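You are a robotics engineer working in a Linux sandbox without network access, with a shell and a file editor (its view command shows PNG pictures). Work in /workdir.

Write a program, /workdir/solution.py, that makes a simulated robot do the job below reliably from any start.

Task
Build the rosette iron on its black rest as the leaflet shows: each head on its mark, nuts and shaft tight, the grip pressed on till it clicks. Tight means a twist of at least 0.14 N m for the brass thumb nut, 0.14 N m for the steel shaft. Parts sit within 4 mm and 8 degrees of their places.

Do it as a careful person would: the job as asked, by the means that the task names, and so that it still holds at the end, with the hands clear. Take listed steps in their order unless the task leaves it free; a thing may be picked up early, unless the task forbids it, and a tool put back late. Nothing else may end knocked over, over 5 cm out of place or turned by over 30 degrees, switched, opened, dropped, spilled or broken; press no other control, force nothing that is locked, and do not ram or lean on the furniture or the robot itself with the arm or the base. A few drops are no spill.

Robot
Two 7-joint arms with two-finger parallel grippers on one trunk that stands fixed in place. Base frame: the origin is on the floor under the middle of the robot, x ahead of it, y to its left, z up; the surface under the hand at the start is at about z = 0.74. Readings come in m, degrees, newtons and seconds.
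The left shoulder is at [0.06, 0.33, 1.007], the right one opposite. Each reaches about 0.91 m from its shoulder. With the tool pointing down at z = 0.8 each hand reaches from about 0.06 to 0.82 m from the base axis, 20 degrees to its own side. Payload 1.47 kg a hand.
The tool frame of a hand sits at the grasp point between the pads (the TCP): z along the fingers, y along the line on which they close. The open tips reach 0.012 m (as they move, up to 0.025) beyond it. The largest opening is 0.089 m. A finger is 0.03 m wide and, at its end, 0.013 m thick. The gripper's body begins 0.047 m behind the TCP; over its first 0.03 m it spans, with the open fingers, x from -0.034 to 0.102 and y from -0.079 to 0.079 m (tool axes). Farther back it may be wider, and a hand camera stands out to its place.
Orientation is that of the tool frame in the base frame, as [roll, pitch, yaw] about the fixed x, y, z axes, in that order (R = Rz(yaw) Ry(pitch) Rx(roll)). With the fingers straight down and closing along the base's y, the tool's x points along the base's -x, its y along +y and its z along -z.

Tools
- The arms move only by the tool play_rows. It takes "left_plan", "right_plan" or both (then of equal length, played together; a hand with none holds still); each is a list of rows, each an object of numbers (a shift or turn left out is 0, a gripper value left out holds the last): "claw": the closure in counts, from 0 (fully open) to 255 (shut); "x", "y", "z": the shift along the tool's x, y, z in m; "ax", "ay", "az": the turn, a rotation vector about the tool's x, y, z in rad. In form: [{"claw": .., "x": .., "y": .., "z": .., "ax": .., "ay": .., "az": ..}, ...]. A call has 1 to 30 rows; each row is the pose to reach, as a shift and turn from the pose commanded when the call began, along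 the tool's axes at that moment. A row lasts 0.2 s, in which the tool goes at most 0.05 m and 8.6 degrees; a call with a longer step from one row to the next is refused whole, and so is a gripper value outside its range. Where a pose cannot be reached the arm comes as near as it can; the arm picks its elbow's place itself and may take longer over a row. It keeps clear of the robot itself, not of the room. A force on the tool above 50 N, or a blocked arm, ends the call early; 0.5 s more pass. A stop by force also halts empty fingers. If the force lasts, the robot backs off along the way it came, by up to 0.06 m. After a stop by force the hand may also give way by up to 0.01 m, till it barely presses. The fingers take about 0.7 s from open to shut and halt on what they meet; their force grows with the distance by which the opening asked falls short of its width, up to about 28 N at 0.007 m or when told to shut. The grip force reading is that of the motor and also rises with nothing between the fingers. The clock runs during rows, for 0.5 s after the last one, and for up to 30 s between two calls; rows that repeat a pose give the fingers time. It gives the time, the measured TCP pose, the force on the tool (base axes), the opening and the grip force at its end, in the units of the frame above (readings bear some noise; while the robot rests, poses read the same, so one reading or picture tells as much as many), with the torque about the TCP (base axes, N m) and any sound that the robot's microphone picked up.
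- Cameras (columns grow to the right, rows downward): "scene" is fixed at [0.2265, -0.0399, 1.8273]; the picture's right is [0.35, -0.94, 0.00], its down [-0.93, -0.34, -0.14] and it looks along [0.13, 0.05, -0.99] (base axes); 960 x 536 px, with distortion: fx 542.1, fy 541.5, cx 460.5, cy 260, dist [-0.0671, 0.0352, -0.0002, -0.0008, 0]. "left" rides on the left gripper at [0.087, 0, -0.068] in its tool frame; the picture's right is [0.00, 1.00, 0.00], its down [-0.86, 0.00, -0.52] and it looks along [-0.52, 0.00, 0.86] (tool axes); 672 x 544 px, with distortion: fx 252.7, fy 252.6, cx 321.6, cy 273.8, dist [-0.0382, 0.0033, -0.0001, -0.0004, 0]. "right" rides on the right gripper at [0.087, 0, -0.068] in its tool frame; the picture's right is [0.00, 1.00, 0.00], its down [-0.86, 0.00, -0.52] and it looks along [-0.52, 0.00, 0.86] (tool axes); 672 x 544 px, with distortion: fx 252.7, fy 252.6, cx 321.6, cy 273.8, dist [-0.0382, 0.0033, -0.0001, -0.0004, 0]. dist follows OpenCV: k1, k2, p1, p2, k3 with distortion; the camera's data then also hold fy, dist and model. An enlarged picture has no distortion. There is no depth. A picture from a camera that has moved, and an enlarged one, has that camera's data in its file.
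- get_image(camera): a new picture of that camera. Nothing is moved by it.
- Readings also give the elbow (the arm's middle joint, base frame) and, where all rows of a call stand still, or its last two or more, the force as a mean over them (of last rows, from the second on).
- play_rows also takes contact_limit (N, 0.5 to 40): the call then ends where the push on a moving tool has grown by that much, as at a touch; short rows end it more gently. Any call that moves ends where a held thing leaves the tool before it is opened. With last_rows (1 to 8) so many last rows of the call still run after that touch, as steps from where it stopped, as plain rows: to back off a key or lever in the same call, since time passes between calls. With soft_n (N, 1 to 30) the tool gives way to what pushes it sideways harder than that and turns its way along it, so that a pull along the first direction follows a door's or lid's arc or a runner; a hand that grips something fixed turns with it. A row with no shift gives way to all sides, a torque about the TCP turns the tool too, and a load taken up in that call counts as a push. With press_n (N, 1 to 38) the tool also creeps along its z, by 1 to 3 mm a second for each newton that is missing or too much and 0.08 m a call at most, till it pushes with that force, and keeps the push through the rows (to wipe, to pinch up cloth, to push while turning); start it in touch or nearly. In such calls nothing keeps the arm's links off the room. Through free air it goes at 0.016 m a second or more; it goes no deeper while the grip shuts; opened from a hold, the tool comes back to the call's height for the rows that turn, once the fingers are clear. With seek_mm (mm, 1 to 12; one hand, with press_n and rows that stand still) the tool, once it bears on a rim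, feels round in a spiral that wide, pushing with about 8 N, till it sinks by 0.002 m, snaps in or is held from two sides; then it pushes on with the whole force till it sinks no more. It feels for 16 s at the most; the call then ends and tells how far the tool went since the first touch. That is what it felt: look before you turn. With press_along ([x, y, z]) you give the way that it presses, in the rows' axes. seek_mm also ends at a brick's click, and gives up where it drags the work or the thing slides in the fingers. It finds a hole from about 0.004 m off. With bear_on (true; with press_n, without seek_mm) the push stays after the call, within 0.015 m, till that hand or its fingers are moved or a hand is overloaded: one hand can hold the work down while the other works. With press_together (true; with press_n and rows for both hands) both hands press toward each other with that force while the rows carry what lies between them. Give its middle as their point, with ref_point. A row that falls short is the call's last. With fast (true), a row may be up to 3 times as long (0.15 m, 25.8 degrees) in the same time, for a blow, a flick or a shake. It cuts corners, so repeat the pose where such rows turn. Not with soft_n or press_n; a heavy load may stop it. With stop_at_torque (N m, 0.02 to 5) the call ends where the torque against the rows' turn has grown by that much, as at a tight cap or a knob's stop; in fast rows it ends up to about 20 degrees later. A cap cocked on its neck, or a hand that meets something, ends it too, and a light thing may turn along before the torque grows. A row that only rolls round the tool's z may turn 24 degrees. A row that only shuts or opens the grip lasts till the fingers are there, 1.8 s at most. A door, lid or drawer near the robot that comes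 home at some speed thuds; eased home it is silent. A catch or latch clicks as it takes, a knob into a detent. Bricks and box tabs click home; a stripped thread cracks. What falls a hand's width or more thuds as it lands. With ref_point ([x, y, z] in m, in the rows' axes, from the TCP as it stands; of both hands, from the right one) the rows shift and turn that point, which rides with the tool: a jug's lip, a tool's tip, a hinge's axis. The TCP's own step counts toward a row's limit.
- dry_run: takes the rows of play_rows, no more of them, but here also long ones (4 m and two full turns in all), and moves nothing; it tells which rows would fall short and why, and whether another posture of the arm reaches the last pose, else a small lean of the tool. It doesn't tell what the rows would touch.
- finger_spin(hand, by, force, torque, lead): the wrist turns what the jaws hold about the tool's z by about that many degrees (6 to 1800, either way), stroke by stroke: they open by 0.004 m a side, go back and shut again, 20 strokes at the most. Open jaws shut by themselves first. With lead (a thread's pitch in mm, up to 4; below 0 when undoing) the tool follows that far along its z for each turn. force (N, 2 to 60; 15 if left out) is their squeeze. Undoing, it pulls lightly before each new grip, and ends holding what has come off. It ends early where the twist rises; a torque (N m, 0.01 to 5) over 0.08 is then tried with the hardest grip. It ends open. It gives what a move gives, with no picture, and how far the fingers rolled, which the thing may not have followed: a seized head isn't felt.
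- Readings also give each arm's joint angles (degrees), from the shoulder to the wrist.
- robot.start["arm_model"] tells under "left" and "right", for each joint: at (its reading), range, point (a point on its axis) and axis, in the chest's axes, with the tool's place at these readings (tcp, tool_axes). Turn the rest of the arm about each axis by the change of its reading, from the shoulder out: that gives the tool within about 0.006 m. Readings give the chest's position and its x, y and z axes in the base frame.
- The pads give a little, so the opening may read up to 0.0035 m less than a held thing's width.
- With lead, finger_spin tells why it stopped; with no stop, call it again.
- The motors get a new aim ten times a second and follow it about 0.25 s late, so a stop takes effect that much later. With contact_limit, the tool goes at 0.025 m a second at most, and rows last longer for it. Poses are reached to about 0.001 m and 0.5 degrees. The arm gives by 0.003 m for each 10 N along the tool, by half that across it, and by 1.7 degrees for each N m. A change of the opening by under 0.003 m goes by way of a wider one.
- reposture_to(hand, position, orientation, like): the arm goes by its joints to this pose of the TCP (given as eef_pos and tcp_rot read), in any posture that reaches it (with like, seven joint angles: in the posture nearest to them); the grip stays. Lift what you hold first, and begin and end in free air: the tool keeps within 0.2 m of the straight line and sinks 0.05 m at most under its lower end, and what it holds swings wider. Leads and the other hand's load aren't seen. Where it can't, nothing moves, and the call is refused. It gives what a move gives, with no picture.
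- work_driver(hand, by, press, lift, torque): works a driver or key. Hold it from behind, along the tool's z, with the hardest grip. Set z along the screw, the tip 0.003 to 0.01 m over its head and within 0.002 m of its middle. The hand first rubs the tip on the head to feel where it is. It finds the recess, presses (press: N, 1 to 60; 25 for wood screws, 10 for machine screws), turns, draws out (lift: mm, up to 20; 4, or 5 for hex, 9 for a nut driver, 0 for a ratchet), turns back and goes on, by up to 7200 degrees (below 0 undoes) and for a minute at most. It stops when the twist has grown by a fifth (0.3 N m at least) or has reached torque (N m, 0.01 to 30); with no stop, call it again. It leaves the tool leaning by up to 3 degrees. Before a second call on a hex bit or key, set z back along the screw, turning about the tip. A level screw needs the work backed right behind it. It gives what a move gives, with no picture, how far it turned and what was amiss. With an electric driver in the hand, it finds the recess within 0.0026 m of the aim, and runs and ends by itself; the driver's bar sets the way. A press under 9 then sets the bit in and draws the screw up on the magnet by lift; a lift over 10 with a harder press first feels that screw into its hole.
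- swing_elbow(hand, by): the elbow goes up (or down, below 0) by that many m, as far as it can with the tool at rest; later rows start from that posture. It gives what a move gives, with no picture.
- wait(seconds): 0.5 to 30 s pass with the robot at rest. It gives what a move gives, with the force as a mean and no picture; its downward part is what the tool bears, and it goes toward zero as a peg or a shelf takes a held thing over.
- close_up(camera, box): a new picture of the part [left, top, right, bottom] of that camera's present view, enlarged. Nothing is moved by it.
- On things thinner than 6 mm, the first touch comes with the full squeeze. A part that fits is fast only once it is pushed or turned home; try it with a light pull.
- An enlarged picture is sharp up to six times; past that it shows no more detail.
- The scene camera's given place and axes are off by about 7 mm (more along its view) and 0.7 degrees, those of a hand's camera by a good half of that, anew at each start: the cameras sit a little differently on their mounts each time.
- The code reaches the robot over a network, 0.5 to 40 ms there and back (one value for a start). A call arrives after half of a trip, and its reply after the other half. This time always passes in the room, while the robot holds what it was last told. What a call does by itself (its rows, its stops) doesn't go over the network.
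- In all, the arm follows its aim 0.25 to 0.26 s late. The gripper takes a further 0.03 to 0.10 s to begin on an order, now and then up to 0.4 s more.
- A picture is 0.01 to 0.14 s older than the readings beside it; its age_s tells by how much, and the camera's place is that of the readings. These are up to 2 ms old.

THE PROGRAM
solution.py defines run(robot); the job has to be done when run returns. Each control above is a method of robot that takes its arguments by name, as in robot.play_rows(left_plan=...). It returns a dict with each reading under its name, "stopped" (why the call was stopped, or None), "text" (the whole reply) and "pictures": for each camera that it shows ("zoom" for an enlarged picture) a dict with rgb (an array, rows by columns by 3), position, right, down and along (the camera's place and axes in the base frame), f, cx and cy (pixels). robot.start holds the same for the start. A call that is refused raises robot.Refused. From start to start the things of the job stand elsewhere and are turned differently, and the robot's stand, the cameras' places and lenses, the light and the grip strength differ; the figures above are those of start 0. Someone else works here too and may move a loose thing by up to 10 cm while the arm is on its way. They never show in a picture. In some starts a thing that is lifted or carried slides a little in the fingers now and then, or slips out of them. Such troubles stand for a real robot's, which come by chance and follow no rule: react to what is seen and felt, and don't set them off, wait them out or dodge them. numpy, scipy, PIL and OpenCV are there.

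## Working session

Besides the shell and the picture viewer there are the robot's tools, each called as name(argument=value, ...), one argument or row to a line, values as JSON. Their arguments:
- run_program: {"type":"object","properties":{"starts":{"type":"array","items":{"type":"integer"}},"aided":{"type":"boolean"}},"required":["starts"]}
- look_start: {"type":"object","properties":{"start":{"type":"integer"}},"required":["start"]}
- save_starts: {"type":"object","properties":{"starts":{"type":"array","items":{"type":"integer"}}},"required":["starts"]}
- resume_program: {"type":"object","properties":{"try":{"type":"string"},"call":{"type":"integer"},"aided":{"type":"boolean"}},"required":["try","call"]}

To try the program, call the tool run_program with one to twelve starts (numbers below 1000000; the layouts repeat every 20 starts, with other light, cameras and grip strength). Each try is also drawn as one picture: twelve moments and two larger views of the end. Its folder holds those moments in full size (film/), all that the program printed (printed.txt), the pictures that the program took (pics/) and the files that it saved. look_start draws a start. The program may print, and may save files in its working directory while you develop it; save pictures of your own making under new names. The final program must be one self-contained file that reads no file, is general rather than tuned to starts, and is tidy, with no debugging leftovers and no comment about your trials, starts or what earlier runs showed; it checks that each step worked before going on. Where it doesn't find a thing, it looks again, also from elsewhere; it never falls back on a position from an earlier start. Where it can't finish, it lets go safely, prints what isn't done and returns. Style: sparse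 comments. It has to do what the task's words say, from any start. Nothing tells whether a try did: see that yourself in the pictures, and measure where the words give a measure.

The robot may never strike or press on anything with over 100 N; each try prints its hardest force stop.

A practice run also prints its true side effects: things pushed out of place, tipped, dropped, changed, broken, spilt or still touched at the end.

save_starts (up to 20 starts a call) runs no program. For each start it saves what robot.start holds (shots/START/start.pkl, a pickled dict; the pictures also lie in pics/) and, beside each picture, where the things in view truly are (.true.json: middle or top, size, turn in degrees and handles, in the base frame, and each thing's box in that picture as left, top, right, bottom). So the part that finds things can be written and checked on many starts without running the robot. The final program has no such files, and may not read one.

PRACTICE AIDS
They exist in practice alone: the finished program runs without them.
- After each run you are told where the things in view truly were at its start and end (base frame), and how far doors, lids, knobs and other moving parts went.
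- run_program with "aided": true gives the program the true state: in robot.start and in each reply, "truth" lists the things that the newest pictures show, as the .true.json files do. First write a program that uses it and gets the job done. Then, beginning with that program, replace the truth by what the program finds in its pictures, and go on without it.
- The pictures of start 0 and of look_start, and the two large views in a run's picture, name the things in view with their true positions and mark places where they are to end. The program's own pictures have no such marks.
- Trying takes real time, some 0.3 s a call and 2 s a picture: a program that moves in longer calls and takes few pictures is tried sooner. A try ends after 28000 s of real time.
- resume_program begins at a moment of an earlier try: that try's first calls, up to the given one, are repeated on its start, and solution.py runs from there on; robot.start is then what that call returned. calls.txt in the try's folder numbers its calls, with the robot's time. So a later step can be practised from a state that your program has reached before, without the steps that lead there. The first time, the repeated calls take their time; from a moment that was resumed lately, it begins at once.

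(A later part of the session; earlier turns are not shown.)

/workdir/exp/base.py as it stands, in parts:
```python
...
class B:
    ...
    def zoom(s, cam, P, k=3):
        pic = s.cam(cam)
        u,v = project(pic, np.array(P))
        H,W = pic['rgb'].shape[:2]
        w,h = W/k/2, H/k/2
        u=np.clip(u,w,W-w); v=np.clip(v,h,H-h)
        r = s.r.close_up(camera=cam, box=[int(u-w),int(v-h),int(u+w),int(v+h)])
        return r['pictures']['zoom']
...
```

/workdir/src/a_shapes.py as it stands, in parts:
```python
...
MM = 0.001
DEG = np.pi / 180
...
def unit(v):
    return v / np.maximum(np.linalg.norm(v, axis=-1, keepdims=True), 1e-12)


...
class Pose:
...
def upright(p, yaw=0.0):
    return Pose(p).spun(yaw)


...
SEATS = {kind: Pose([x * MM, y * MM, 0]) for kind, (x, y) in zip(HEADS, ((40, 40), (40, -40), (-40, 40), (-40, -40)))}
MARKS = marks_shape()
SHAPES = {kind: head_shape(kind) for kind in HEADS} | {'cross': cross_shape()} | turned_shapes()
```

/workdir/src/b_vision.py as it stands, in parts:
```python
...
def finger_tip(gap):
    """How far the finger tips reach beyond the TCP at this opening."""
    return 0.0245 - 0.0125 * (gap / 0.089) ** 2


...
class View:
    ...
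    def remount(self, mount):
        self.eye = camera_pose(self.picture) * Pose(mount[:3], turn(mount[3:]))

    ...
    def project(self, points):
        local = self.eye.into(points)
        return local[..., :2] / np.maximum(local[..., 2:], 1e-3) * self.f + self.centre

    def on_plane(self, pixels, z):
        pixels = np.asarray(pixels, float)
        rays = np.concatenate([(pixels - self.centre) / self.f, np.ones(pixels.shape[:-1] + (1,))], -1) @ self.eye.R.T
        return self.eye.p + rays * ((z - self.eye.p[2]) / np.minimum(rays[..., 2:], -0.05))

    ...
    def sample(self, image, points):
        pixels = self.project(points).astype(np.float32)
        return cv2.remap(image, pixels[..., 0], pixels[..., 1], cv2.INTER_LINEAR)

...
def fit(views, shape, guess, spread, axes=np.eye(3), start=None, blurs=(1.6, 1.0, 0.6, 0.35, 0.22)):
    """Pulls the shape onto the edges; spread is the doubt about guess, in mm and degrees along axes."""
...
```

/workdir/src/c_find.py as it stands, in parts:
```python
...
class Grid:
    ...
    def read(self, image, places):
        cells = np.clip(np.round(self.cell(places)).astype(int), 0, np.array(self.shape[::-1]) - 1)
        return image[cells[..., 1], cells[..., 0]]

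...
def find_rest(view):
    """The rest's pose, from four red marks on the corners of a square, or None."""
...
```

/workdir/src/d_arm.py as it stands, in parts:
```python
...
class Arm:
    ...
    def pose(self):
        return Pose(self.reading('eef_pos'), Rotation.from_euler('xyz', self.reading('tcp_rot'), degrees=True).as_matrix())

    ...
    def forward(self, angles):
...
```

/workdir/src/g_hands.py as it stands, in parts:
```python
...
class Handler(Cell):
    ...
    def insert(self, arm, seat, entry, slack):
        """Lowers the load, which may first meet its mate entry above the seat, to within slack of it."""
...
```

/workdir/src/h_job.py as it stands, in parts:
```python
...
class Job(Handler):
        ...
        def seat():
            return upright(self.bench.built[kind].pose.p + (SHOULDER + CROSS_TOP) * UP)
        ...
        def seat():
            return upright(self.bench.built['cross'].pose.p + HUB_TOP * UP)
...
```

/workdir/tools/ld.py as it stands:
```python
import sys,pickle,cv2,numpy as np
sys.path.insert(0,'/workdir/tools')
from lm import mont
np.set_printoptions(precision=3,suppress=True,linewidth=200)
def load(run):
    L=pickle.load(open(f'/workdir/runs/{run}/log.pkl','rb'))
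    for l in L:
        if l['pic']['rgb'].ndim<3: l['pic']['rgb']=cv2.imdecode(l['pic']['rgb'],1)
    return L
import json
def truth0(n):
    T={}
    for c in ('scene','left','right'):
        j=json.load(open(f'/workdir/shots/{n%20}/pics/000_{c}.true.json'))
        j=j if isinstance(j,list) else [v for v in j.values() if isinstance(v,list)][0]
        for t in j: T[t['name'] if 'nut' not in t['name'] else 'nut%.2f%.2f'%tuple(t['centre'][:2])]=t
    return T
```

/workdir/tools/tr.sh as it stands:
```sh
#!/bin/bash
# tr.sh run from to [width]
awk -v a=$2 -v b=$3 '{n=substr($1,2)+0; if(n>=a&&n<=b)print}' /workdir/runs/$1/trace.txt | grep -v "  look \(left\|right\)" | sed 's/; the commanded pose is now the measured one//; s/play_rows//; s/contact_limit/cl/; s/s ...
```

```bash
cd /workdir && cat tools/dv.py; cat > /tmp/a.py <<'E'
import sys; sys.path.insert(0,'/workdir/tools')
from dv import *
import pickle,glob
for r in sorted(glob.glob('/workdir/runs/01[023]_*')):
    try: V=pickle.load(open(r+'/views.pkl','rb'))
    except Exception as e: continue
    out=[]
    for v in V:
        if v['tag']=='present' and v['truth']:
            k,p,R=v['load']; tool=Pose(*v['tool']); pose=tool*Pose(p,R)
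            c=pose.out([0,0,SHAPES[k].height/2]); T=[t for t in v['truth'] if k in t['name']]
            if not T: continue
            t=min(T,key=lambda t:np.linalg.norm(c-t['centre']))
            d=(np.array(t['centre'])-c)@tool.R*1000
            out.append(f"{v['hand'][0]}{k[:3]} {d[0]:.0f},{d[1]:.0f},{d[2]:.0f}"+(f" T{t['tilt']}" if t['tilt'] else ''))
    print(r[-11:],' | '.join(out))
E
python3 /tmp/a.py
```

```text
import sys; sys.path.insert(0,'/workdir/tools')
from ld import *
import glob
for f in sorted(glob.glob('/workdir/src/[a-y]_*.py')): exec(compile(open(f).read(),f,'exec'))
def overlay(view,items,sc=1,crop=None):
    im=cv2.resize(view.picture['rgb'],None,fx=sc,fy=sc,interpolation=cv2.INTER_CUBIC).copy()
    for shape,pose in items:
        P,N,S=edge_profiles(view,shape,pose,np.linspace(-1,1,5)*0.3e-3)
        for uv,s in zip((view.project(P)+0.5)*sc-0.5,S.max(1) if len(P) else []):
            cv2.circle(im,tuple(np.round(uv*16).astype(int)),14,(0,255,255) if s>0.3 else (255,0,255),-1,cv2.LINE_AA,4)
    if crop:
        shape,pose=items[0]; u,v=(view.project(pose.out([0,0,shape.height/3]))*sc).astype(int); c=crop//2
        im=cv2.copyMakeBorder(im,c*2,c*2,c*2,c*2,0); u=int(np.clip(u,-c,672*sc+c-1)); v=int(np.clip(v,-c,544*sc+c-1)); im=im[v+c:v+3*c,u+c:u+3*c]
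    return im
def kind_of(n):
    for k in list(HEADS)+['cross','nut','shaft','guard','grip']:
        if k in n: return k
012_start22 lflo 1,1,-1 | lwhe 1,1,-1 | lsta -1,3,-1 | lhea 4,-0,-1 | rcro -2,-0,-0 | lnut -0,1,-2 | lnut 0,1,-2 | rnut -1,0,1
013_start21 lflo 1,0,-1 | lwhe 1,-0,0 | lsta 3,3,-2 | lhea -5,-1,-0 | lcro -0,1,-1 | lnut -0,-0,-1 | rnut -0,0,1 | rnut -0,0,-1
013_start22 lflo 1,0,-1 | lwhe 1,1,-1 | lsta -1,3,-1 | lhea 6,0,0 | rcro -1,0,-0 | lnut -0,1,-1 T1 | rnut 0,1,-0 T1
013_start23 lflo -2,-0,-1 | lwhe -2,-1,-2 | lsta -3,-3,-1 | lhea -3,-5,-0 | rcro 1,-0,-0 | rnut -0,-1,0 T1 | rnut 1,-1,0 | rnut -0,-1,0 | rnut -1,-1,0 T180
013_start26 lflo 0,0,-0 | lwhe -1,1,-0 | lwhe -2,1,-1 | lsta 1,2,-1 | lhea -5,5,-0 | rcro 0,-0,6 | rcro -1,-1,1 | lnut -1,1,-0 | rnut -2,-0,3 T11 | rnut -0,-1,-0 | rnut -2,-1,4 T9 | rsha -1,0,1 | rgua -1,-0,1 T1 | lgri -1,1,0
013_start29 lflo 2,0,-1 | lwhe -0,1,-1 | lsta 3,3,-0 | lhea -4,0,-0 | lcro -1,1,-1 | lnut 1,0,-2 | rnut -1,-0,0 | rnut -1,1,-0 T1 | lnut 0,1,-1 | lnut 0,0,-2 T2 | rnut -2,-0,1 T1 | rsha 0,1,1 T1 | rgua -1,1,-0 | lgri 1,1,0
013_start33 lflo 1,-0,-1 | lwhe -0,-0,-2 | lsta 2,-1,-1 | lhea -2,5,-1 | rcro 0,1,0 | lnut 1,0,-1 | rnut 0,1,-1 | rnut 0,1,-1 | rnut -0,0,-1 T1 | rsha 0,1,0 T1 | rgua 0,-0,-0 | rgri 0,-0,2
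013_start34 lflo -1,-0,-0 | lwhe -2,-0,-0 | lsta -0,-2,0 | lhea 5,1,-1 | rcro 0,-1,-0 | lnut -1,-0,-1 | rnut 1,-0,-2 T1 | rnut 1,-0,-2 | rnut -1,-1,-0 | rsha -1,-1,1 | rgua 1,0,-1 | lgri -2,-1,1
013_start39 lflo 0,-1,-1 T1
```

```bash
cd /workdir && grep -n "STEP\|ttilt 180\|DONE" runs/013_start23/trace.txt | cut -c1-140 | sed -n 9,30p; grep "PEEK" runs/013_start23/trace.txt | tail -22 | sed "s/('ironres.*//" | cut -c1-200
```

```text
157:[114 202] STEP the cross
186:[131 231] DONE the cross cpu 66
187:[131 231] STEP the nut on the flower head
317:[235 446] DONE the nut on the flower head cpu 82
318:[235 446] STEP the nut on the star head
474:[355 653] DONE the nut on the star head cpu 97
475:[355 653] STEP the nut on the wheel head
483:[361 663]   measure nut [374.8 -14.7 748.6] yaw 42.4 tilt 0.0 score 0.38 ERR [-0.2 -0.7  0.6] tyaw -0.0 ttilt 180
490:[366 671]   hold nut [-1.3 -0.2 26.4] yaw -104.8 tilt 179.7 score 0.28 ERR [-0.2 -0.7  0.1] tyaw -0.0 ttilt 180
506:[375 681] DONE the nut on the wheel head cpu 102
507:[375 681] STEP the nut on the heart head
[233 445] PEEK 13 [('steelcro', [0.451, 0.125, 0.792], -120.0, 29), 
[249 470] PEEK variant 1 start [('steelcro', [0.451, 0.125, 0.792], -120.0, 29), ('thumbnut', [0.411, 0.178, 0.755], -139.0, 0), 
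[254 478] PEEK 0 [('steelcro', [0.452, 0.126, 0.791], -123.0, 30), ('thumbnut', [0.414, 0.178, 0.755], 170.0, 0), 
[259 489] PEEK 1 [('steelcro', [0.465, 0.115, 0.791], -115.0, 26), ('thumbnut', [0.416, 0.174, 0.755], 76.0, 0), 
[264 499] PEEK 2 [('steelcro', [0.467, 0.113, 0.791], -114.0, 25), ('thumbnut', [0.418, 0.173, 0.755], 4.0, 0), 
[283 541] PEEK variant 2 start [('steelcro', [0.467, 0.113, 0.791], -114.0, 25), ('thumbnut', [0.412, 0.181, 0.755], 27.0, 0), ('thumbnut', [0.41, 0.179, 0.767], 123.0, 0), 
[288 548] PEEK 0 [('steelcro', [0.467, 0.113, 0.791], -114.0, 25), ('thumbnut', [0.412, 0.181, 0.755], 27.0, 0), ('thumbnut', [0.41, 0.179, 0.767], 123.0, 0), 
[293 556] PEEK 1 [('steelcro', [0.467, 0.113, 0.791], -114.0, 25), ('thumbnut', [0.412, 0.181, 0.755], 27.0, 0), ('thumbnut', [0.41, 0.179, 0.767], 123.0, 0), 
[298 564] PEEK 2 [('steelcro', [0.467, 0.113, 0.791], -114.0, 25), ('thumbnut', [0.412, 0.181, 0.755], 27.0, 0), ('thumbnut', [0.41, 0.179, 0.767], 123.0, 0), 
[303 572] PEEK 3 [('steelcro', [0.467, 0.113, 0.791], -114.0, 25), ('thumbnut', [0.412, 0.181, 0.755], 27.0, 0), ('thumbnut', [0.41, 0.179, 0.767], 123.0, 0), 
[308 580] PEEK 4 [('steelcro', [0.467, 0.113, 0.791], -114.0, 25), ('thumbnut', [0.412, 0.181, 0.755], 27.0, 0), ('thumbnut', [0.41, 0.179, 0.767], 123.0, 0), 
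[313 588] PEEK 5 [('steelcro', [0.467, 0.113, 0.791], -114.0, 25), ('thumbnut', [0.412, 0.181, 0.755], 27.0, 0), ('thumbnut', [0.41, 0.179, 0.767], 123.0, 0), 
[318 595] PEEK 6 [('steelcro', [0.467, 0.113, 0.791], -114.0, 25), ('thumbnut', [0.412, 0.181, 0.755], 27.0, 0), ('thumbnut', [0.41, 0.179, 0.767], 123.0, 0), 
[323 603] PEEK 7 [('steelcro', [0.467, 0.113, 0.791], -114.0, 25), ('thumbnut', [0.412, 0.181, 0.755], 27.0, 0), ('thumbnut', [0.41, 0.179, 0.767], 123.0, 0), 
[328 612] PEEK 8 [('steelcro', [0.467, 0.113, 0.791], -114.0, 25), ('thumbnut', [0.412, 0.181, 0.755], 27.0, 0), ('thumbnut', [0.41, 0.179, 0.767], 123.0, 0), 
[333 620] PEEK 9 [('steelcro', [0.467, 0.113, 0.791], -114.0, 25), ('thumbnut', [0.412, 0.181, 0.755], 27.0, 0), ('thumbnut', [0.41, 0.179, 0.767], 123.0, 0), 
[338 628] PEEK 10 [('steelcro', [0.467, 0.113, 0.791], -114.0, 25), ('thumbnut', [0.412, 0.181, 0.755], 27.0, 0), ('thumbnut', [0.41, 0.179, 0.767], 123.0, 0), 
[343 636] PEEK 11 [('steelcro', [0.467, 0.113, 0.791], -114.0, 25), ('thumbnut', [0.412, 0.181, 0.755], 27.0, 0), ('thumbnut', [0.41, 0.179, 0.767], 123.0, 0), 
[348 644] PEEK 12 [('steelcro', [0.467, 0.113, 0.791], -114.0, 25), ('thumbnut', [0.412, 0.181, 0.755], 27.0, 0), ('thumbnut', [0.41, 0.179, 0.767], 123.0, 0), 
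[353 652] PEEK 13 [('steelcro', [0.467, 0.113, 0.791], -114.0, 25), ('thumbnut', [0.412, 0.181, 0.755], 27.0, 0), ('thumbnut', [0.41, 0.179, 0.767], 123.0, 0), 
[371 677] PEEK variant 3 start [('steelcro', [0.468, 0.111, 0.791], -112.0, 26), 
[373 680] PEEK 0 [('steelcro', [0.468, 0.112, 0.791], -112.0, 26), 
```

```bash
cd /workdir && cat > tools/lv.py <<'E'
import sys; sys.path.insert(0,'/workdir/tools')
from dv import *
import pickle,glob
from PIL import Image
def views(run,tags=None,ns=None):
    r='/workdir/runs/'+run
    V=pickle.load(open(r+'/views.pkl','rb')); P=sorted(glob.glob(r+'/pics/*zoom.png'),key=lambda f:int(f.split('/')[-1].split('_')[0]))
    for v,f in zip(V,P):
        if (tags is None or v['tag'] in tags) and (ns is None or v['n'] in ns):
            pic=dict(v['pic'],rgb=np.array(Image.open(f).convert('RGB')))
            w=View(pic,v['mount'],v['gain'],Pose(*v['tool']),v['gap']); w.d=v; w.file=f
            yield w
def save(ims,cols,name='/workdir/v/m.png',sc=1):
    H=max(i.shape[0] for i in ims);W=max(i.shape[1] for i in ims); rows=-(-len(ims)//cols)
    M=np.zeros((rows*H,cols*W,3),np.uint8)
    for k,im in enumerate(ims): M[k//cols*H:k//cols*H+im.shape[0],k%cols*W:k%cols*W+im.shape[1]]=im
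    if sc!=1: M=cv2.resize(M,None,fx=sc,fy=sc,interpolation=cv2.INTER_AREA)
    Image.fromarray(M).save(name)
E
cat > /tmp/a.py <<'E'
import sys; sys.path.insert(0,'/workdir/tools')
from lv import *
ims=[]
for v in views('013_start29',('finger_open','finger_half')):
    print(v.d['hand'],v.gap,v.f,v.d['mount'][:3]*1e3,v.d['mount'][3:]/DEG)
    im=(np.clip((v.picture['rgb']/255.)**0.6,0,1)*255).astype(np.uint8); ims.append(im)
save(ims,2)
E
python3 /tmp/a.py
```

```text
right 0.0888 427.9 [ 0.1   -3.186 -7.255] [ 0.06   0.498 -0.029]
right 0.0205 1061.7 [ 0.1   -3.186 -7.255] [ 0.06   0.498 -0.029]
left 0.0888 426.3 [ 0.652 -1.77   6.546] [-0.173 -0.582 -0.436]
left 0.0207 1052.6 [ 0.652 -1.77   6.546] [-0.173 -0.582 -0.436]
```

View /workdir/v/m.png

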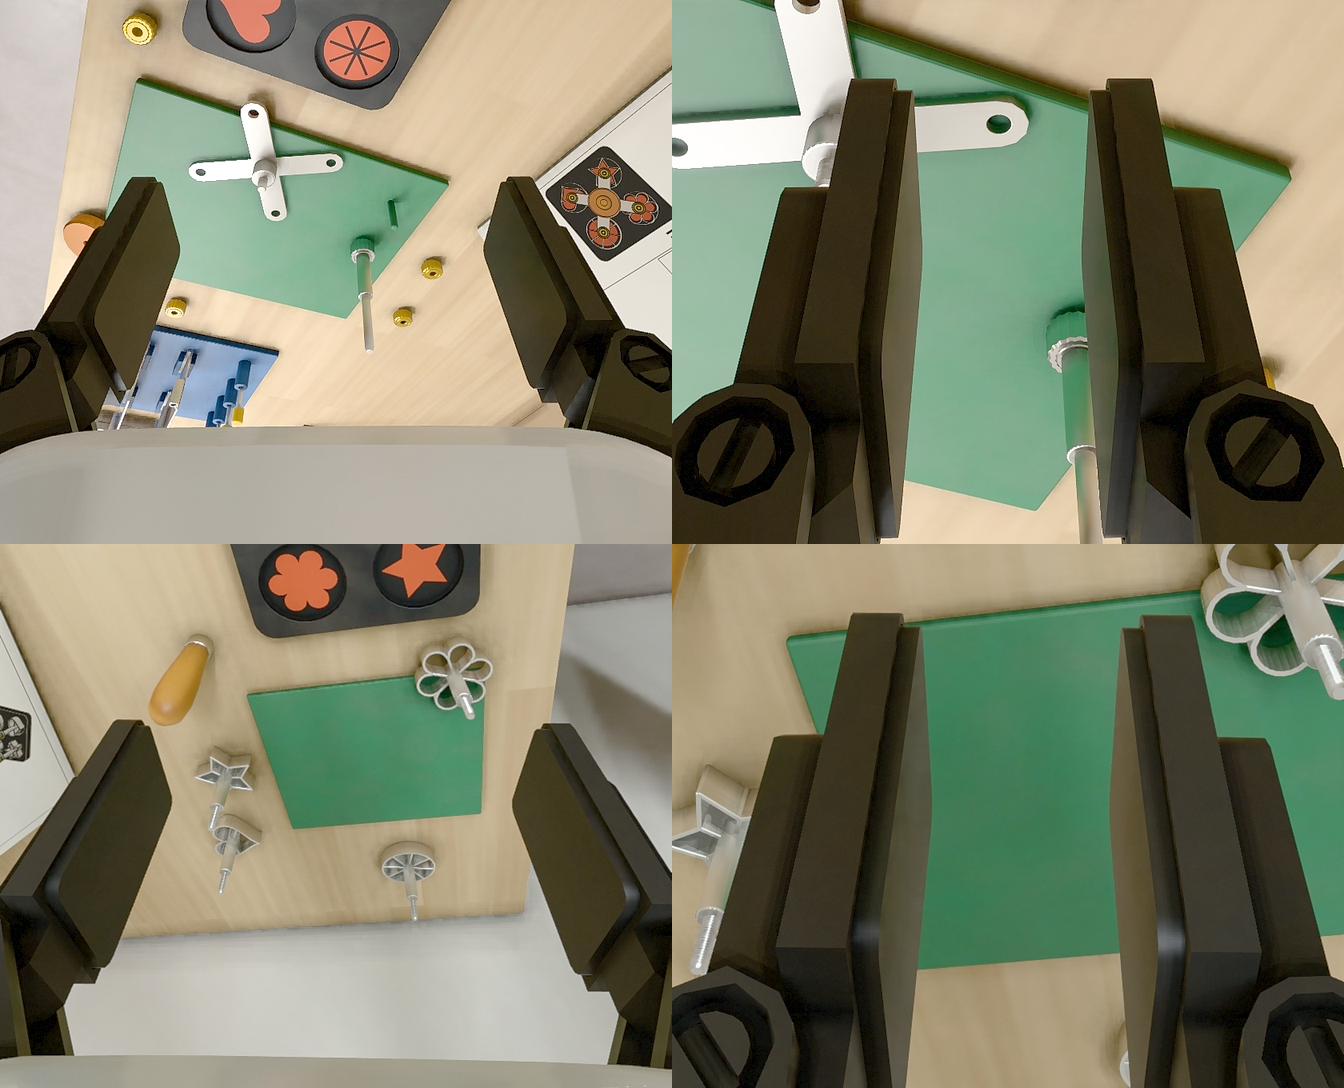

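```bash
cd /workdir && cat > /tmp/a.py <<'E'
import sys; sys.path.insert(0,'/workdir/tools')
from lv import *
def edge(v,p0,p1,n=121):
    s=np.linspace(0,1,n)[:,None]; P=p0+(p1-p0)*s
    prof=0
    t=unit(np.cross(p1-p0,[1,0,0]))
    for o in (-0.6,0,0.6):
        prof=prof+v.sample(v.rgb,v.tool.out(P+t*o*MM)[None])[0].max(1)
    prof=prof/3; lo=np.median(prof[:15]); 
    k=np.argmax(prof>lo+25); hi=prof[min(k+10,n-1)]; thr=(lo+hi)/2; k=np.argmax(prof>thr)
    f=(thr-prof[k-1])/(prof[k]-prof[k-1]+1e-9)
    return (p0+(p1-p0)*(k-1+f)/(n-1))*1000
for r in (21,22,23,26,29,33,34,39):
  for hand in ('left','right'):
    o=[]
    for v in views(f'013_start{r}',('finger_open','finger_half')):
        if v.d['hand']!=hand: continue
        g=v.gap/2; tip=finger_tip(v.gap)
        zs=[edge(v,np.array([0.013,s*(g+0.005),tip-0.006]),np.array([0.013,s*(g+0.005),tip+0.008]))[2] for s in (-1,1)]
        ys=[edge(v,np.array([0.013,s*(g+0.005),tip-0.004]),np.array([0.013,s*(g+0.013),tip-0.004]))[1] for s in (-1,1)]
        o.append(f'gap {v.gap*1e3:.1f} tip {zs[0]:.2f} {zs[1]:.2f} mid {(ys[0]+ys[1])/2:+.2f} out {(ys[1]-ys[0])/2-g*1e3:.2f}')
    print(r,hand[0],' | '.join(o), np.round(v.d['mount'][:3]*1e3,1))
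E
python3 /tmp/a.py
```

```text
21 l gap 88.8 tip 14.09 14.02 mid +0.66 out 9.55 | gap 20.4 tip 27.43 27.39 mid +0.69 out 7.93 [-1.7 -0.8  6.6]
21 r gap 88.9 tip 12.78 12.57 mid +0.45 out 9.05 | gap 20.7 tip 26.09 26.04 mid +0.58 out 7.70 [-1.7 -0.8  6.6]
22 l gap 89.0 tip 12.93 13.12 mid +0.67 out 8.89 | gap 20.6 tip 26.41 26.41 mid +0.66 out 7.74 [-1.9  0.7  5. ]
22 r gap 88.8 tip 12.12 11.98 mid +0.35 out 8.60 | gap 20.7 tip 25.33 25.30 mid +0.47 out 7.66 [-1.9  0.7  5. ]
23 l gap 88.7 tip 13.86 14.25 mid -0.12 out 9.11 | gap 20.7 tip 27.31 27.48 mid -0.16 out 7.74 [2.4 4.5 1.3]
23 r gap 89.0 tip 12.79 13.04 mid -0.21 out 9.32 | gap 20.6 tip 25.62 26.45 mid -0.22 out 7.89 [2.4 4.5 1.3]
26 l gap 88.7 tip 12.65 12.77 mid +0.53 out 8.72 | gap 20.5 tip 25.91 25.95 mid +0.58 out 7.61 [ 0.3 -1.  -8.2]
26 r gap 88.7 tip 12.31 12.74 mid -0.11 out 9.17 | gap 20.7 tip 25.91 25.98 mid -0.11 out 7.67 [ 0.3 -1.  -8.2]
29 l gap 88.8 tip 13.93 13.91 mid +0.91 out 9.61 | gap 20.7 tip 27.33 27.34 mid +0.92 out 7.81 [ 0.7 -1.8  6.5]
29 r gap 88.8 tip 12.80 12.51 mid +0.04 out 8.77 | gap 20.5 tip 25.97 25.86 mid +0.16 out 7.53 [ 0.7 -1.8  6.5]
33 l gap 88.8 tip 13.36 13.26 mid -0.40 out 9.76 | gap 20.5 tip 26.74 26.62 mid +0.42 out 7.73 [ 0.6 -2.8  5.8]
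33 r gap 89.0 tip 12.32 12.22 mid +0.32 out 9.03 | gap 20.3 tip 25.70 25.67 mid +0.41 out 7.75 [ 0.6 -2.8  5.8]
34 l gap 88.9 tip 13.29 13.57 mid +0.05 out 8.81 | gap 21.0 tip 26.74 26.79 mid +0.06 out 7.46 [-1.1  4.   3.6]
34 r gap 89.0 tip 12.74 12.69 mid -0.76 out 8.88 | gap 20.6 tip 25.73 26.11 mid -0.76 out 7.69 [-1.1  4.   3.6]
39 l gap 89.0 tip 14.33 14.25 mid +0.13 out 9.33 | gap 20.3 tip 27.77 27.74 mid +0.20 out 7.86 [-0.9 -3.   0.3]
39 r gap 88.9 tip 14.23 13.77 mid +0.14 out 9.29 | gap 20.9 tip 27.52 27.37 mid +0.29 out 7.65 [-0.9 -3.   0.3]
```

```bash
cd /workdir && cat > /tmp/a.py <<'E'
import sys; sys.path.insert(0,'/workdir/tools')
from lv import *
corners = np.array([seat.p for seat in SEATS.values()])
S={}
for r in (21,22,23,26,29,33,34,39):
  for hand in ('left','right'):
    V=[v for v in views(f'013_start{r}',('set_camera',)) if v.d['hand']==hand]
    s=[]
    for v in V:
        v.remount(np.zeros(6)); rest=find_rest(v)
        if rest is None: continue
        pose = fit([v], MARKS, rest, (9, 9, 9, 2, 2, 3))[0]
        pic={k:x for k,x in v.picture.items() if k!='rgb'}
        s.append((pic,v.project(pose.out(corners)),rest.p,rest.yaw))
    T=[t for t in V[0].d['truth'] if 'rest' in t['name']]
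    S[r,hand]=s,T
pickle.dump(S,open('/tmp/S.pkl','wb'))
E
python3 /tmp/a.py; cat > /tmp/b.py <<'E'
import sys; sys.path.insert(0,'/workdir/tools')
from lv import *
corners = np.array([seat.p for seat in SEATS.values()])
S=pickle.load(open('/tmp/S.pkl','rb'))
for (r,hand),(s,T) in S.items():
    V=[(View(dict(p,rgb=np.zeros((544,672,3)))),px) for p,px,_,_ in s]
    def errors(x,fs,zs):
        found, places = [], upright(x[6:9], x[9]).out(corners)
        for view, pixels in V:
            view.remount(x[:6]); view.f=view.picture['f']*(1+x[10])
            found.append((view.on_plane(pixels, x[8]) - places)[:, :2].ravel() / (0.1 * MM))
        return np.concatenate(found + [x[:3] / (8 * MM), x[3:6] / DEG, [(x[8] - 0.7487) / zs, x[10]/fs]])
    o=[]
    for fs,zs in ((1e-6,0.0005),(0.02,0.0005),(0.02,0.005)):
        R=least_squares(errors,np.r_[np.zeros(6),s[0][2],s[0][3],0],x_scale=[MM]*9+[1,1e-3],args=(fs,zs)); x=R.x
        sd=np.sqrt(np.diag(np.linalg.inv(R.jac.T@R.jac)))
        o.append(f"m {np.round(x[:3]*1e3,1)} rest {np.round(x[6:9]*1e3-[*(np.array(T[0]['centre'][:2])*1e3),749],1)} f {x[10]*100:+.2f} rms {np.sqrt(np.mean(R.fun[:-8]**2))*0.1:.3f}")
    print(r,hand[0],len(V),' | '.join(o))
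print(sd*1e3)
E
python3 /tmp/b.py
```

```text
21 l 6 m [-1.7 -0.8  6.6] rest [-0.2  0.6 -0.6] f +0.00 rms 0.089 | m [-1.7 -0.7  5.8] rest [-0.2  0.6 -0.6] f +0.32 rms 0.086 | m [-1.7 -0.7  5.8] rest [-0.2  0.6 -0.7] f +0.32 rms 0.086
21 r 6 m [-2.8 -2.9 -2.1] rest [0.1 0.7 0.2] f -0.00 rms 0.063 | m [-2.8 -3.  -1.7] rest [0.1 0.7 0.2] f -0.18 rms 0.062 | m [-2.8 -3.  -1.7] rest [0.1 0.7 0.2] f -0.17 rms 0.062
22 l 6 m [-1.9  0.8  5. ] rest [-0.2  1.  -0.4] f +0.00 rms 0.093 | m [-1.9  0.9  4.3] rest [-0.2  1.  -0.3] f +0.26 rms 0.091 | m [-1.9  0.9  4.4] rest [-0.2  1.  -0.3] f +0.26 rms 0.091
22 r 6 m [-1.9  1.1 -6.3] rest [0.3 0.6 0.3] f +0.00 rms 0.088 | m [-1.9  1.3 -7.2] rest [0.3 0.6 0.3] f +0.35 rms 0.084 | m [-1.9  1.3 -7.3] rest [0.3 0.6 0.4] f +0.36 rms 0.084
23 l 6 m [2.4 4.5 1.3] rest [ 0.2 -0.4 -1.1] f +0.00 rms 0.096 | m [ 2.3  4.8 -0.2] rest [ 0.2 -0.4 -1. ] f +0.65 rms 0.083 | m [ 2.3  4.8 -0.2] rest [ 0.2 -0.4 -1.1] f +0.64 rms 0.083
23 r 6 m [-1.6 -0.9  5.6] rest [-0.4 -0.3  0.1] f +0.00 rms 0.103 | m [-1.6 -0.7  4.6] rest [-0.4 -0.4  0.2] f +0.41 rms 0.098 | m [-1.6 -0.7  4.6] rest [-0.4 -0.4  0.2] f +0.41 rms 0.098
26 l 6 m [ 0.3 -1.  -8.2] rest [ 0.4  0.1 -0.4] f +0.00 rms 0.076 | m [ 0.3 -0.8 -9.4] rest [ 0.4  0.1 -0.4] f +0.45 rms 0.070 | m [ 0.3 -0.8 -9.4] rest [ 0.4  0.1 -0.4] f +0.45 rms 0.070
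26 r 6 m [-4.2  0.8 -4.4] rest [ 0.3 -0.3  0.4] f -0.00 rms 0.057 | m [-4.2  0.7 -4.1] rest [ 0.3 -0.3  0.4] f -0.11 rms 0.056 | m [-4.2  0.7 -4.2] rest [ 0.3 -0.3  0.4] f -0.10 rms 0.056
29 l 6 m [ 0.7 -1.8  6.6] rest [-0.1  0.9 -0.5] f +0.00 rms 0.095 | m [ 0.7 -1.6  5.8] rest [-0.2  0.9 -0.5] f +0.32 rms 0.092 | m [ 0.7 -1.6  5.8] rest [-0.2  0.9 -0.5] f +0.32 rms 0.092
29 r 6 m [ 0.1 -3.2 -7.2] rest [0.3 0.5 0.1] f +0.00 rms 0.104 | m [ 0.1 -2.9 -8.8] rest [0.3 0.4 0.2] f +0.61 rms 0.095 | m [ 0.1 -2.9 -8.9] rest [0.3 0.4 0.2] f +0.62 rms 0.095
33 l 6 m [ 0.6 -2.8  5.9] rest [-0.5  0.4 -0.7] f +0.00 rms 0.126 | m [ 0.6 -2.5  4.2] rest [-0.5  0.4 -0.7] f +0.67 rms 0.117 | m [ 0.6 -2.6  4.3] rest [-0.5  0.4 -0.7] f +0.67 rms 0.117
33 r 6 m [ 1.5 -1.9  6.8] rest [0.1 0.5 0.4] f +0.00 rms 0.085 | m [ 1.5 -1.7  5.6] rest [0.  0.5 0.4] f +0.51 rms 0.076 | m [ 1.5 -1.6  5.5] rest [0.  0.5 0.5] f +0.51 rms 0.076
34 l 6 m [-1.1  4.   3.6] rest [ 0.2 -0.3 -0.8] f -0.00 rms 0.075 | m [-1.1  4.   3.6] rest [ 0.2 -0.3 -0.8] f -0.00 rms 0.075 | m [-1.1  4.   3.6] rest [ 0.2 -0.3 -0.8] f -0.01 rms 0.075
34 r 6 m [ 2.9  2.8 -1.2] rest [-0.3 -0.3 -0.3] f +0.00 rms 0.061 | m [ 2.8  2.9 -1.4] rest [-0.3 -0.3 -0.3] f +0.07 rms 0.061 | m [ 2.8  2.9 -1.4] rest [-0.3 -0.3 -0.3] f +0.07 rms 0.061
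39 l 6 m [-0.9 -3.   0.3] rest [-0.6  0.3 -0.9] f +0.00 rms 0.056 | m [-0.9 -3.   0.3] rest [-0.6  0.3 -0.9] f +0.01 rms 0.056 | m [-0.9 -3.1  0.4] rest [-0.6  0.2 -1. ] f -0.00 rms 0.056
39 r 6 m [-2.  -2.6 -4. ] rest [-0.3  0.5 -0.5] f +0.00 rms 0.083 | m [-2.  -2.6 -4.3] rest [-0.4  0.5 -0.5] f +0.13 rms 0.082 | m [-2.  -2.6 -4.3] rest [-0.3  0.5 -0.6] f +0.12 rms 0.082
[ 0.124  0.164  0.531  0.571  0.453  0.316  0.033  0.033  0.161 28.944  2.069]
```

```bash
cd /workdir && tools/tr.sh 013_start29 225 262 200 | grep -v "stock\|PEEK" | sed 's/ q \[[^]]*\]//' | head -60
```

```text
[225 393] r 2 [ 735.3 -242.6 814.6] [-180.0, 0.2, 90.2] F [-0.8, -0.7, -0.1] Mz 0.0 gap 0.0357 
[226 396] r 12 {'cl': 4} [ 735.3 -243.1 766.2] [-180.0, 0.2, 90.2] F [-0.2, 0.3, -0.8] Mz -0.01 gap 0.0357 
[227 397] r 1 [ 735.3 -243.1 766.2] [-180.0, 0.2, 90.2] F [0.1, -1.0, 0.3] Mz -0.01 gap 0.0204 
[228 402] r 19 [458. 134.4 878.2] [-179.9, 0.1, 135.1] F [-0.2, 0.3, -0.1] Mz -0.03 gap 0.0204 
[229 402] prior [ 0.2 0. 26.4] yaw 90.1 tilt 179.8
[229 402] hold nut [-1.2 0.2 26.7] yaw 90.1 tilt 178.1 score 0.31 ERR [ 0.8 -0.2 -0.2] tyaw -0.0 ttilt 0
[229 402] locate star [459.2 132.3 748.5] yaw 0.3 tilt 0.1 score 0.05 ERR [ 5.2 14.3 -5.5] tyaw 29.7 ttilt 14
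[229 402] insert at [459.2 132.3 798.5] yaw 45.0 tilt 0.0
[230 403] r 3 [456.1 133.6 846.1] [-179.8, 2.0, 135.1] F [-0.6, 0.4, 0.4] Mz -0.03 gap 0.0204 
[231 404] r 11 {'cl': 3} [456. 133.3 845.3] [-179.8, 1.9, 135.1] F [0.2, 0.1, 0.5] Mz -0.01 gap 0.0204 stop 2 : TOUCH got
[232 405] r 2 [457.6 133.4 845. ] [-179.9, 1.9, 135.1] F [-0.7, 0.4, 1.2] Mz 0.0 gap 0.0204 
[233 406] r 11 {'cl': 3} [458.9 133.8 844.9] [-179.8, 1.9, 135.1] F [-0.6, 0.2, 0.5] Mz 0.0 gap 0.0204 stop 2 : TOUCH got
[234 407] r 2 [458.2 133. 844.4] [-179.9, 2.0, 135.1] F [0.1, -0.1, 1.3] Mz 0.01 gap 0.0204 
[235 408] r 11 {'cl': 3} [458.3 133.4 844.5] [-179.8, 1.9, 135.1] F [0.6, 0.1, 1.4] Mz 0.0 gap 0.0204 stop 3 : TOUCH got
[236 425] r 3 {'press_n': 8, 'seek_mm': 4} [455.5 131.8 844.5] [179.7, 1.8, 135.6] F [-2.2, 2.9, 7.7] Mz -0.02 gap 0.0204 the right tool went since the first touch: [-
[237 427] r 5 [455.1 128.3 865.4] [179.9, 1.8, 135.1] F [0.6, -0.1, -0.5] Mz -0.02 gap 0.0204 
[237 427] TROUBLE the nut did not go home
[238 431] r 16 [376.1 128. 783. ] [179.9, 2.1, 55.6] F [0.5, 0.1, 0.5] Mz -0.01 gap 0.0204 
[239 434] r 14 {'cl': 3} [374.9 129.3 766.7] [179.9, 2.1, 55.6] F [0.1, -0.2, 0.7] Mz 0.03 gap 0.0204 stop 12 : TOUCH got
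[240 435] r 1 [374.9 129.3 766.6] [179.9, 2.1, 55.6] F [-0.6, -0.1, 0.0] Mz 0.01 gap 0.0337 
[241 436] r 5 [375. 132.8 830.9] [179.9, 2.1, 55.6] F [0.9, -0.7, 0.4] Mz -0.02 gap 0.0337 
[242 441] r 15 [ 681.9 -152.1 950.7] [179.9, 0.3, -0.7] F [-0.6, 0.3, -0.9] Mz 0.02 gap 0.0337 
[244 445] r 7 [ 712.3 -154.6 816.4] [179.7, -8.9, -0.7] F [0.2, -0.3, -0.7] Mz 0.0 gap 0.0357 
[245 445] measure nut [ 720.8 -152.1 739.4] yaw -0.6 tilt 0.0 score 0.36 ERR [-0.2 0.9 -0.6] tyaw -0.0 ttilt 0
[246 450] r 14 [ 717.4 -153.9 942. ] [-176.4, -0.7, -80.3] F [-0.4, 0.4, -0.5] Mz -0.01 gap 0.0357 
[247 453] r 13 [ 721. -153.9 813.7] [-180.0, 0.0, -135.8] F [-0.2, -0.1, 0.0] Mz -0.05 gap 0.0357 
[248 456] r 13 {'cl': 4} [ 720.1 -152.7 766.4] [-180.0, 0.0, -135.8] F [-0.6, 0.5, 0.0] Mz -0.01 gap 0.0357 
[249 458] r 1 [ 720.1 -152.6 766.7] [-180.0, 0.0, -135.8] F [0.0, -0.2, -0.2] Mz 0.0 gap 0.0207 
[250 462] r 19 [461.8 131. 875.7] [180.0, -0.1, -60.6] F [0.2, -0.3, 0.1] Mz 0.0 gap 0.0207 
[251 462] prior [-0.9 0. 27.3] yaw -135.2 tilt 180.0
[251 462] hold nut [-2.4 0.1 27.5] yaw -135.2 tilt 178.4 score 0.31 ERR [ 0.3 1.6 -0.4] tyaw 0.0 ttilt 1
[251 462] locate star [459.2 132.3 748.5] yaw 0.3 tilt 0.1 score 0.02 ERR [ 5.2 12.3 -3.5] tyaw 35.7 ttilt 7
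[251 462] insert at [459.2 132.3 798.5] yaw 90.0 tilt 0.0
[252 464] r 3 [461.7 128.9 844.2] [-179.9, 1.6, -45.4] F [0.0, -0.4, 0.7] Mz 0.0 gap 0.0207 
[253 465] r 11 {'cl': 3} [462.2 129.3 844.1] [-179.9, 1.6, -45.5] F [0.2, -0.4, 0.7] Mz 0.01 gap 0.0207 stop 3 : TOUCH got
[254 466] r 2 [461.5 130.1 845.1] [-179.9, 1.6, -45.5] F [0.0, 0.2, -0.4] Mz -0.02 gap 0.0207 
[255 467] r 11 {'cl': 3} [462.3 130.5 843.8] [-179.9, 1.6, -45.5] F [0.2, -0.2, 0.8] Mz -0.04 gap 0.0207 stop 3 : TOUCH got
[256 468] r 2 [462.2 130.7 844.9] [-179.9, 1.6, -45.5] F [-0.3, -0.5, -0.7] Mz 0.0 gap 0.0207 
[257 469] r 11 {'cl': 3} [462.4 130.3 843.7] [-179.9, 1.6, -45.5] F [-0.3, -0.1, 0.4] Mz -0.02 gap 0.0207 stop 3 : TOUCH got
[258 486] r 3 {'press_n': 8, 'seek_mm': 4} [460.2 124.5 843.7] [-179.6, 1.7, -45.2] F [0.4, 2.3, 7.8] Mz -0.02 gap 0.0207 the right tool went since the first touch: [-0.0
[259 488] r 5 [460.8 121.2 861.9] [179.8, 1.6, -45.2] F [0.1, -0.7, -0.7] Mz 0.03 gap 0.0207 
[259 488] TROUBLE the right arm did not get through: it fell short
[260 492] r 18 [373.6 75.9 787.2] [-179.8, 1.6, 51.8] F [0.4, -0.1, 0.2] Mz 0.01 gap 0.0207 
[261 495] r 14 {'cl': 3} [377.6 78.2 766.8] [-179.8, 1.6, 51.8] F [0.3, -0.3, 0.0] Mz -0.01 gap 0.0207 stop 12 : TOUCH got
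[262 496] r 1 [377.5 78.2 766.8] [-179.8, 1.6, 51.8] F [-0.4, 0.4, 0.1] Mz -0.01 gap 0.0329 
```

```bash
cd /workdir && tools/tr.sh 013_start33 70 76 220; tools/tr.sh 013_start39 92 126 220 | grep -v stock
```

```text
[70 126] l 1 [439.8 -19.4 794. ] [179.8, 0.4, -74.5] F [0.4, -0.7, -0.4] Mz -0.01 gap 0.0243 q [29, 24, 15, 117, -9, 41, -26] 
[71 128] l 5 [440.7 -21.5 863.3] [179.8, 0.4, -74.5] F [-0.5, 0.1, 0.0] Mz -0.02 gap 0.0243 q [28, 17, 16, 114, -6, 50, -27] 
[72 128] DONE the flower head cpu 45
[72 128] STEP the wheel head
[73 132] l 13 [357.7 288.8 978.7] [-179.7, -0.5, -154.2] F [-0.6, 0.0, 0.7] Mz 0.02 gap 0.0243 q [13, -34, -5, 146, -2, 69, -144] the left forearm leant on something, up to 20 N | stop 13 : the arm was blocked
[73 132] TROUBLE the left arm did not get through: stop 13 : the arm was blocked
[74 134] l 3 [354.3 293.5 980.5] [-179.9, 0.0, -155.1] F [0.2, 0.1, -0.9] Mz 0.0 gap 0.0243 q [13, -36, -5, 146, -3, 69, -145] 
[75 134] stock cross 0.461 -0.264 2.10, nut 0.267 -0.295 3.26, nut 0.573 -0.175 3.21, guard 0.534 -0.450 1.88, shaft 0.546 -0.328 1.14, nut 0.347 -0.440 2.21, grip 0.359 -0.355 1.57, star 0.266 0.114 1.32, nut 0.285 0.04
[76 139] l 6 [317.8 278.3 844.3] [-179.1, 0.2, -155.1] F [-0.6, 0.0, 0.1] Mz 0.01 gap 0.0357 q [15, -32, -5, 168, -3, 43, -142] 
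[92 183] l 1 [373.9 535.9 782.9] [179.9, 23.9, -71.5] F [-0.8, -0.5, 1.2] Mz -0.03 gap 0.0119 q [-17, 5, -8, 148, -46, 33, -56] 
[93 186] l 11 [376.5 538.5 890.7] [179.4, 14.9, -11.7] F [0.7, 0.6, -0.8] Mz -0.03 gap 0.0119 q [-19, -3, -9, 132, -11, 63, -34] 
[94 189] l 11 [378.5 536.7 803. ] [179.9, 24.1, 32.9] F [-0.4, -0.5, -0.1] Mz 0.0 gap 0.0119 q [-21, 17, -12, 124, 4, 64, -3] 
[95 192] l 14 {'cl': 3} [377.7 538.5 782.9] [179.9, 24.1, 32.9] F [-0.4, -0.5, 0.0] Mz 0.01 gap 0.0119 q [-22, 19, -12, 124, 4, 61, -4] stop 13 : TOUCH got
[96 193] l 1 [377.6 538.5 782.9] [179.9, 24.1, 32.9] F [-0.6, 0.4, 1.6] Mz 0.02 gap 0.0246 q [-22, 19, -12, 124, 4, 61, -4] 
[97 194] l 6 [392.9 541.8 826.4] [180.0, 25.3, 32.0] F [0.0, -0.2, 0.4] Mz 0.01 gap 0.0246 q [-21, 17, -12, 118, 3, 70, -3] the left wrist leant on something, up to 35 N | stop 5 : the arm was blocked (hand on something 
[97 194] TROUBLE the left arm did not get through: stop 5 : the arm was blocked (hand on something outside)
[98 198] l 15 [ 358.5 155.2 1030. ] [179.7, 0.3, 79.7] F [-0.2, 0.5, 0.9] Mz 0.02 gap 0.0246 q [-4, -30, 27, 131, 14, 76, 97] 
[100 202] l 7 [ 555.9 154.9 1034.1] [180.0, -0.1, 80.3] F [0.4, 1.1, 0.1] Mz -0.02 gap 0.0246 q [-8, 11, 30, 95, -6, 76, 104] 
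[102 208] l 8 [ 553.9 395. 1031.9] [180.0, 0.0, 80.2] F [-0.2, 0.3, -0.2] Mz -0.01 gap 0.0246 q [-23, 4, 16, 102, -1, 74, 74] 
[104 213] l 7 [ 353. 396.5 1027.4] [179.9, 0.0, 80.2] F [-0.3, 0.0, 0.7] Mz -0.01 gap 0.0246 q [-26, -36, 10, 138, 6, 77, 61] 
[106 218] l 5 [342.1 458.4 961.6] [179.9, -12.0, 67.8] F [-0.1, 0.3, -0.1] Mz -0.02 gap 0.0246 q [-28, -40, 8, 154, -4, 57, 49] 
[108 227] l 21 [379. 509.6 844.2] [179.9, 24.0, -72.0] F [-0.3, -0.8, 0.1] Mz -0.02 gap 0.0358 q [-11, -7, -8, 148, -37, 45, -62] 
[109 227] measure wheel [373.2 537. 738.9] yaw 3.0 tilt 0.0 score 0.61 ERR [-0.8 0. -1.1] tyaw 0.0 ttilt 0
[110 229] l 2 [382.1 505. 844.4] [179.9, 24.0, -72.0] F [0.6, 0.3, 0.7] Mz 0.03 gap 0.0358 q [-10, -6, -7, 148, -36, 45, -62] 
[111 233] l 17 {'cl': 4} [372.6 531.8 782.4] [179.9, 24.0, -72.0] F [-0.7, 0.2, 1.3] Mz 0.02 gap 0.0358 q [-14, 4, -11, 149, -46, 33, -56] 
[112 234] l 1 [373. 531.9 783.4] [180.0, 24.0, -72.0] F [0.3, 0.5, 3.1] Mz -0.01 gap 0.0115 q [-14, 4, -11, 149, -46, 33, -56] 
[113 237] l 11 [374.8 532.3 892.1] [179.3, 15.1, -12.1] F [-0.1, -0.4, 0.0] Mz 0.0 gap 0.0115 q [-16, -4, -12, 132, -11, 64, -34] 
[114 240] l 11 [378.9 531. 806.2] [180.0, 24.1, 32.7] F [0.3, 1.3, 0.6] Mz 0.01 gap 0.0115 q [-19, 16, -14, 125, 4, 64, -3] 
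[115 243] l 15 {'cl': 3} [376.1 534.2 783.5] [180.0, 24.1, 32.7] F [-0.5, 0.0, 0.0] Mz -0.03 gap 0.0115 q [-19, 19, -14, 125, 5, 61, -4] stop 13 : TOUCH got
[116 244] l 1 [377. 534.2 783.6] [180.0, 24.1, 32.7] F [0.6, -0.3, -0.6] Mz 0.02 gap 0.0244 q [-19, 19, -14, 125, 5, 61, -4] 
[117 246] l 6 [402.7 541.9 854. ] [179.8, 25.0, 31.9] F [0.0, 0.0, 0.4] Mz 0.03 gap 0.0244 q [-19, 16, -14, 115, 4, 74, -3] the left wrist leant on something, up to 28 N
[117 246] TROUBLE the left arm did not get through: it fell short
[118 249] l 14 [ 356.5 158.6 1030.3] [179.2, -0.7, 80.8] F [-0.4, 0.0, 0.6] Mz -0.03 gap 0.0244 q [-1, -30, 25, 132, 12, 76, 99] the left wrist leant on something, up to 28 N
[120 254] l 7 [ 558. 157. 1032.1] [179.8, -0.6, 80.2] F [0.1, 1.1, 0.3] Mz -0.01 gap 0.0244 q [-5, 10, 27, 95, -6, 76, 103] 
[122 259] l 8 [ 555.2 395.5 1032.4] [179.9, -0.4, 80.4] F [0.1, -0.1, 0.2] Mz 0.02 gap 0.0244 q [-20, 4, 14, 102, -1, 74, 74] 
[124 264] l 8 [ 356. 396.4 1026.5] [179.9, -0.4, 80.4] F [0.0, -0.7, -0.1] Mz 0.01 gap 0.0244 q [-23, -35, 8, 138, 5, 76, 63] 
[126 271] l 9 [428.9 472.4 963.8] [179.9, -12.0, 133.3] F [-0.2, -0.3, -0.2] Mz 0.02 gap 0.0244 q [-37, -10, 21, 128, -8, 68, 120] 
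```

```bash
cd /workdir && cat > /tmp/a.py <<'E'
import sys,re; sys.path.insert(0,'/workdir/tools')
from lv import *
class R: pass
R.start=pickle.load(open('/workdir/shots/0/start.pkl','rb'))
arm=Arm(R,'left'); print(np.round(arm.model['point'],3),np.round(arm.model['axis'],2),arm.model['at'],arm.model['range'])
pose,axes,pts=arm.forward([0,0,0,0,0,0,0]); print(np.round(pts,3),np.round(axes,2),pose.p)
print(arm.forward(R.start['left_joint angles'])[2][3],R.start['left_elbow'])
rows=[]
for r in sorted(glob.glob('/workdir/runs/01[023]_*')):
    try: L=open(r+'/trace.txt').read().split('\n')
    except: continue
    ry=[float(re.search(r'\] \[.*?\] \[\s*\S+\s+(\S+)',l).group(1)) for l in L if 'CAL' in l]
    V=pickle.load(open(r+'/views.pkl','rb')); ry=[v['rest'][0][1] for v in V if v['rest']][0]
    for l in L:
        m=re.search(r'^\[(\d+) .*? l \w+ .* q (\[.*?\])',l)
        if m:
            q=eval(m.group(2)); pose,axes,pts=arm.forward(q)
            rows.append((pts[3][1]-ry,r[-11:],m.group(1),q,np.round(pts[3],2),np.round(axes[3],2),round(ry,2),'HIT' if 'leant' in l and 'blocked' in l else ''))
rows.sort(key=lambda r:-r[0])
for r in rows[:22]: print(f'{r[0]:.3f}',*r[1:])
E
python3 /tmp/a.py
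```

```text
[[ 0.06   0.33   0.   ]
 [ 0.06   0.33   0.   ]
 [-0.03   0.399  0.27 ]
 [ 0.015  0.382  0.29 ]
 [ 0.34   0.248  0.292]
 [ 0.34   0.248  0.292]
 [ 0.409  0.217  0.195]] [[ 0.    0.   -1.  ]
 [ 0.61  0.8   0.  ]
 [ 0.31 -0.24 -0.92]
 [ 0.38  0.92 -0.11]
 [-0.89  0.4   0.21]
 [ 0.41  0.91 -0.  ]
 [ 0.    0.    1.  ]] [37.35, -22.86, -15.93, 124.43, -6.26, 77.71, -156.02] [[-175.0, 175.0], [-116.0, 118.0], [-175.0, 175.0], [-3.0, 181.0], [-175.0, 175.0], [-95.0, 178.0], [-175.0, 175.0]]
[[ 0.06   0.33   1.007]
 [ 0.06   0.33   1.007]
 [ 0.06   0.33   1.3  ]
 [ 0.112  0.33   1.3  ]
 [ 0.035  0.33   1.643]
 [ 0.035  0.33   1.643]
 [-0.041  0.33   1.74 ]] [[ 0.  0. -1.]
 [-0.  1.  0.]
 [ 0. -0. -1.]
 [-0.  1. -0.]
 [-0. -0. -1.]
 [-0.  1.  0.]
 [ 0.  0. -1.]] [-0.041  0.33   1.889]
[0.015 0.382 1.297] [0.0135, 0.3815, 1.2943]
0.447 013_start33 132 [40, -30, 12, 146, 7, 64, 3] [-0.03  0.39  1.29] [0.77 0.63 0.1 ] -0.06 
0.432 013_start26 91 [38, -37, -12, 146, -7, 71, 6] [-0.04  0.42  1.27] [ 0.47  0.87 -0.13] -0.01 
0.427 013_start26 81 [28, -40, -20, 170, -14, 52, 29] [-0.06  0.42  1.26] [ 0.21  0.95 -0.22] -0.01 
0.427 013_start26 83 [28, -40, -20, 170, -14, 52, 29] [-0.06  0.42  1.26] [ 0.21  0.95 -0.22] -0.01 
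0.427 013_start26 78 [26, -45, -14, 166, -10, 62, 46] [-0.09  0.42  1.25] [ 0.27  0.95 -0.17] -0.01 HIT
0.426 013_start26 86 [25, -46, -14, 167, -10, 61, 28] [-0.09  0.42  1.25] [ 0.26  0.95 -0.17] -0.01 HIT
0.426 013_start33 88 [29, -28, 11, 141, 6, 67, -146] [-0.03  0.37  1.29] [0.62 0.78 0.09] -0.06 
0.423 013_start33 74 [13, -36, -5, 146, -3, 69, -145] [-0.07  0.36  1.27] [ 0.15  0.99 -0.05] -0.06 
0.423 013_start33 76 [15, -32, -5, 168, -3, 43, -142] [-0.05  0.36  1.28] [ 0.19  0.98 -0.05] -0.06 
0.421 013_start33 73 [13, -34, -5, 146, -2, 69, -144] [-0.06  0.36  1.28] [ 0.15  0.99 -0.05] -0.06 HIT
0.420 013_start33 78 [15, -30, -5, 167, -3, 44, -142] [-0.04  0.36  1.29] [ 0.18  0.98 -0.04] -0.06 
0.417 013_start33 5 [19, -22, -8, 127, -4, 76, 12] [0.   0.36 1.3 ] [ 0.2   0.98 -0.05] -0.06 
0.416 013_start33 116 [18, -23, -7, 127, -3, 76, 12] [-0.    0.36  1.3 ] [ 0.2   0.98 -0.05] -0.06 
0.415 013_start33 90 [33, -23, 15, 162, 10, 41, -143] [-0.    0.36  1.3 ] [0.73 0.68 0.1 ] -0.06 
0.412 013_start33 92 [33, -22, 15, 162, 9, 40, -142] [-0.    0.35  1.3 ] [0.73 0.68 0.1 ] -0.06 
0.408 013_start33 57 [8, -36, 0, 138, 0, 78, -72] [-0.07  0.35  1.27] [ 0.14  0.99 -0.  ] -0.06 
0.405 013_start33 79 [16, -18, -5, 170, -3, 28, -141] [0.02 0.35 1.3 ] [ 0.19  0.98 -0.03] -0.06 
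0.405 013_start33 80 [16, -18, -5, 170, -4, 28, -141] [0.02 0.35 1.3 ] [ 0.19  0.98 -0.03] -0.06 
0.403 013_start26 85 [28, -28, -23, 175, -16, 35, 28] [-0.01  0.39  1.29] [ 0.13  0.97 -0.18] -0.01 
0.401 013_start33 700 [7, -36, 5, 138, 3, 78, -129] [-0.07  0.34  1.27] [0.19 0.98 0.05] -0.06 
0.401 013_start33 758 [7, -36, 5, 138, 3, 78, -130] [-0.07  0.34  1.27] [0.19 0.98 0.05] -0.06 
0.400 013_start33 506 [-12, 11, 13, 94, -2, 76, 2] [0.17 0.34 1.28] [ 0.01  1.   -0.04] -0.06 
```

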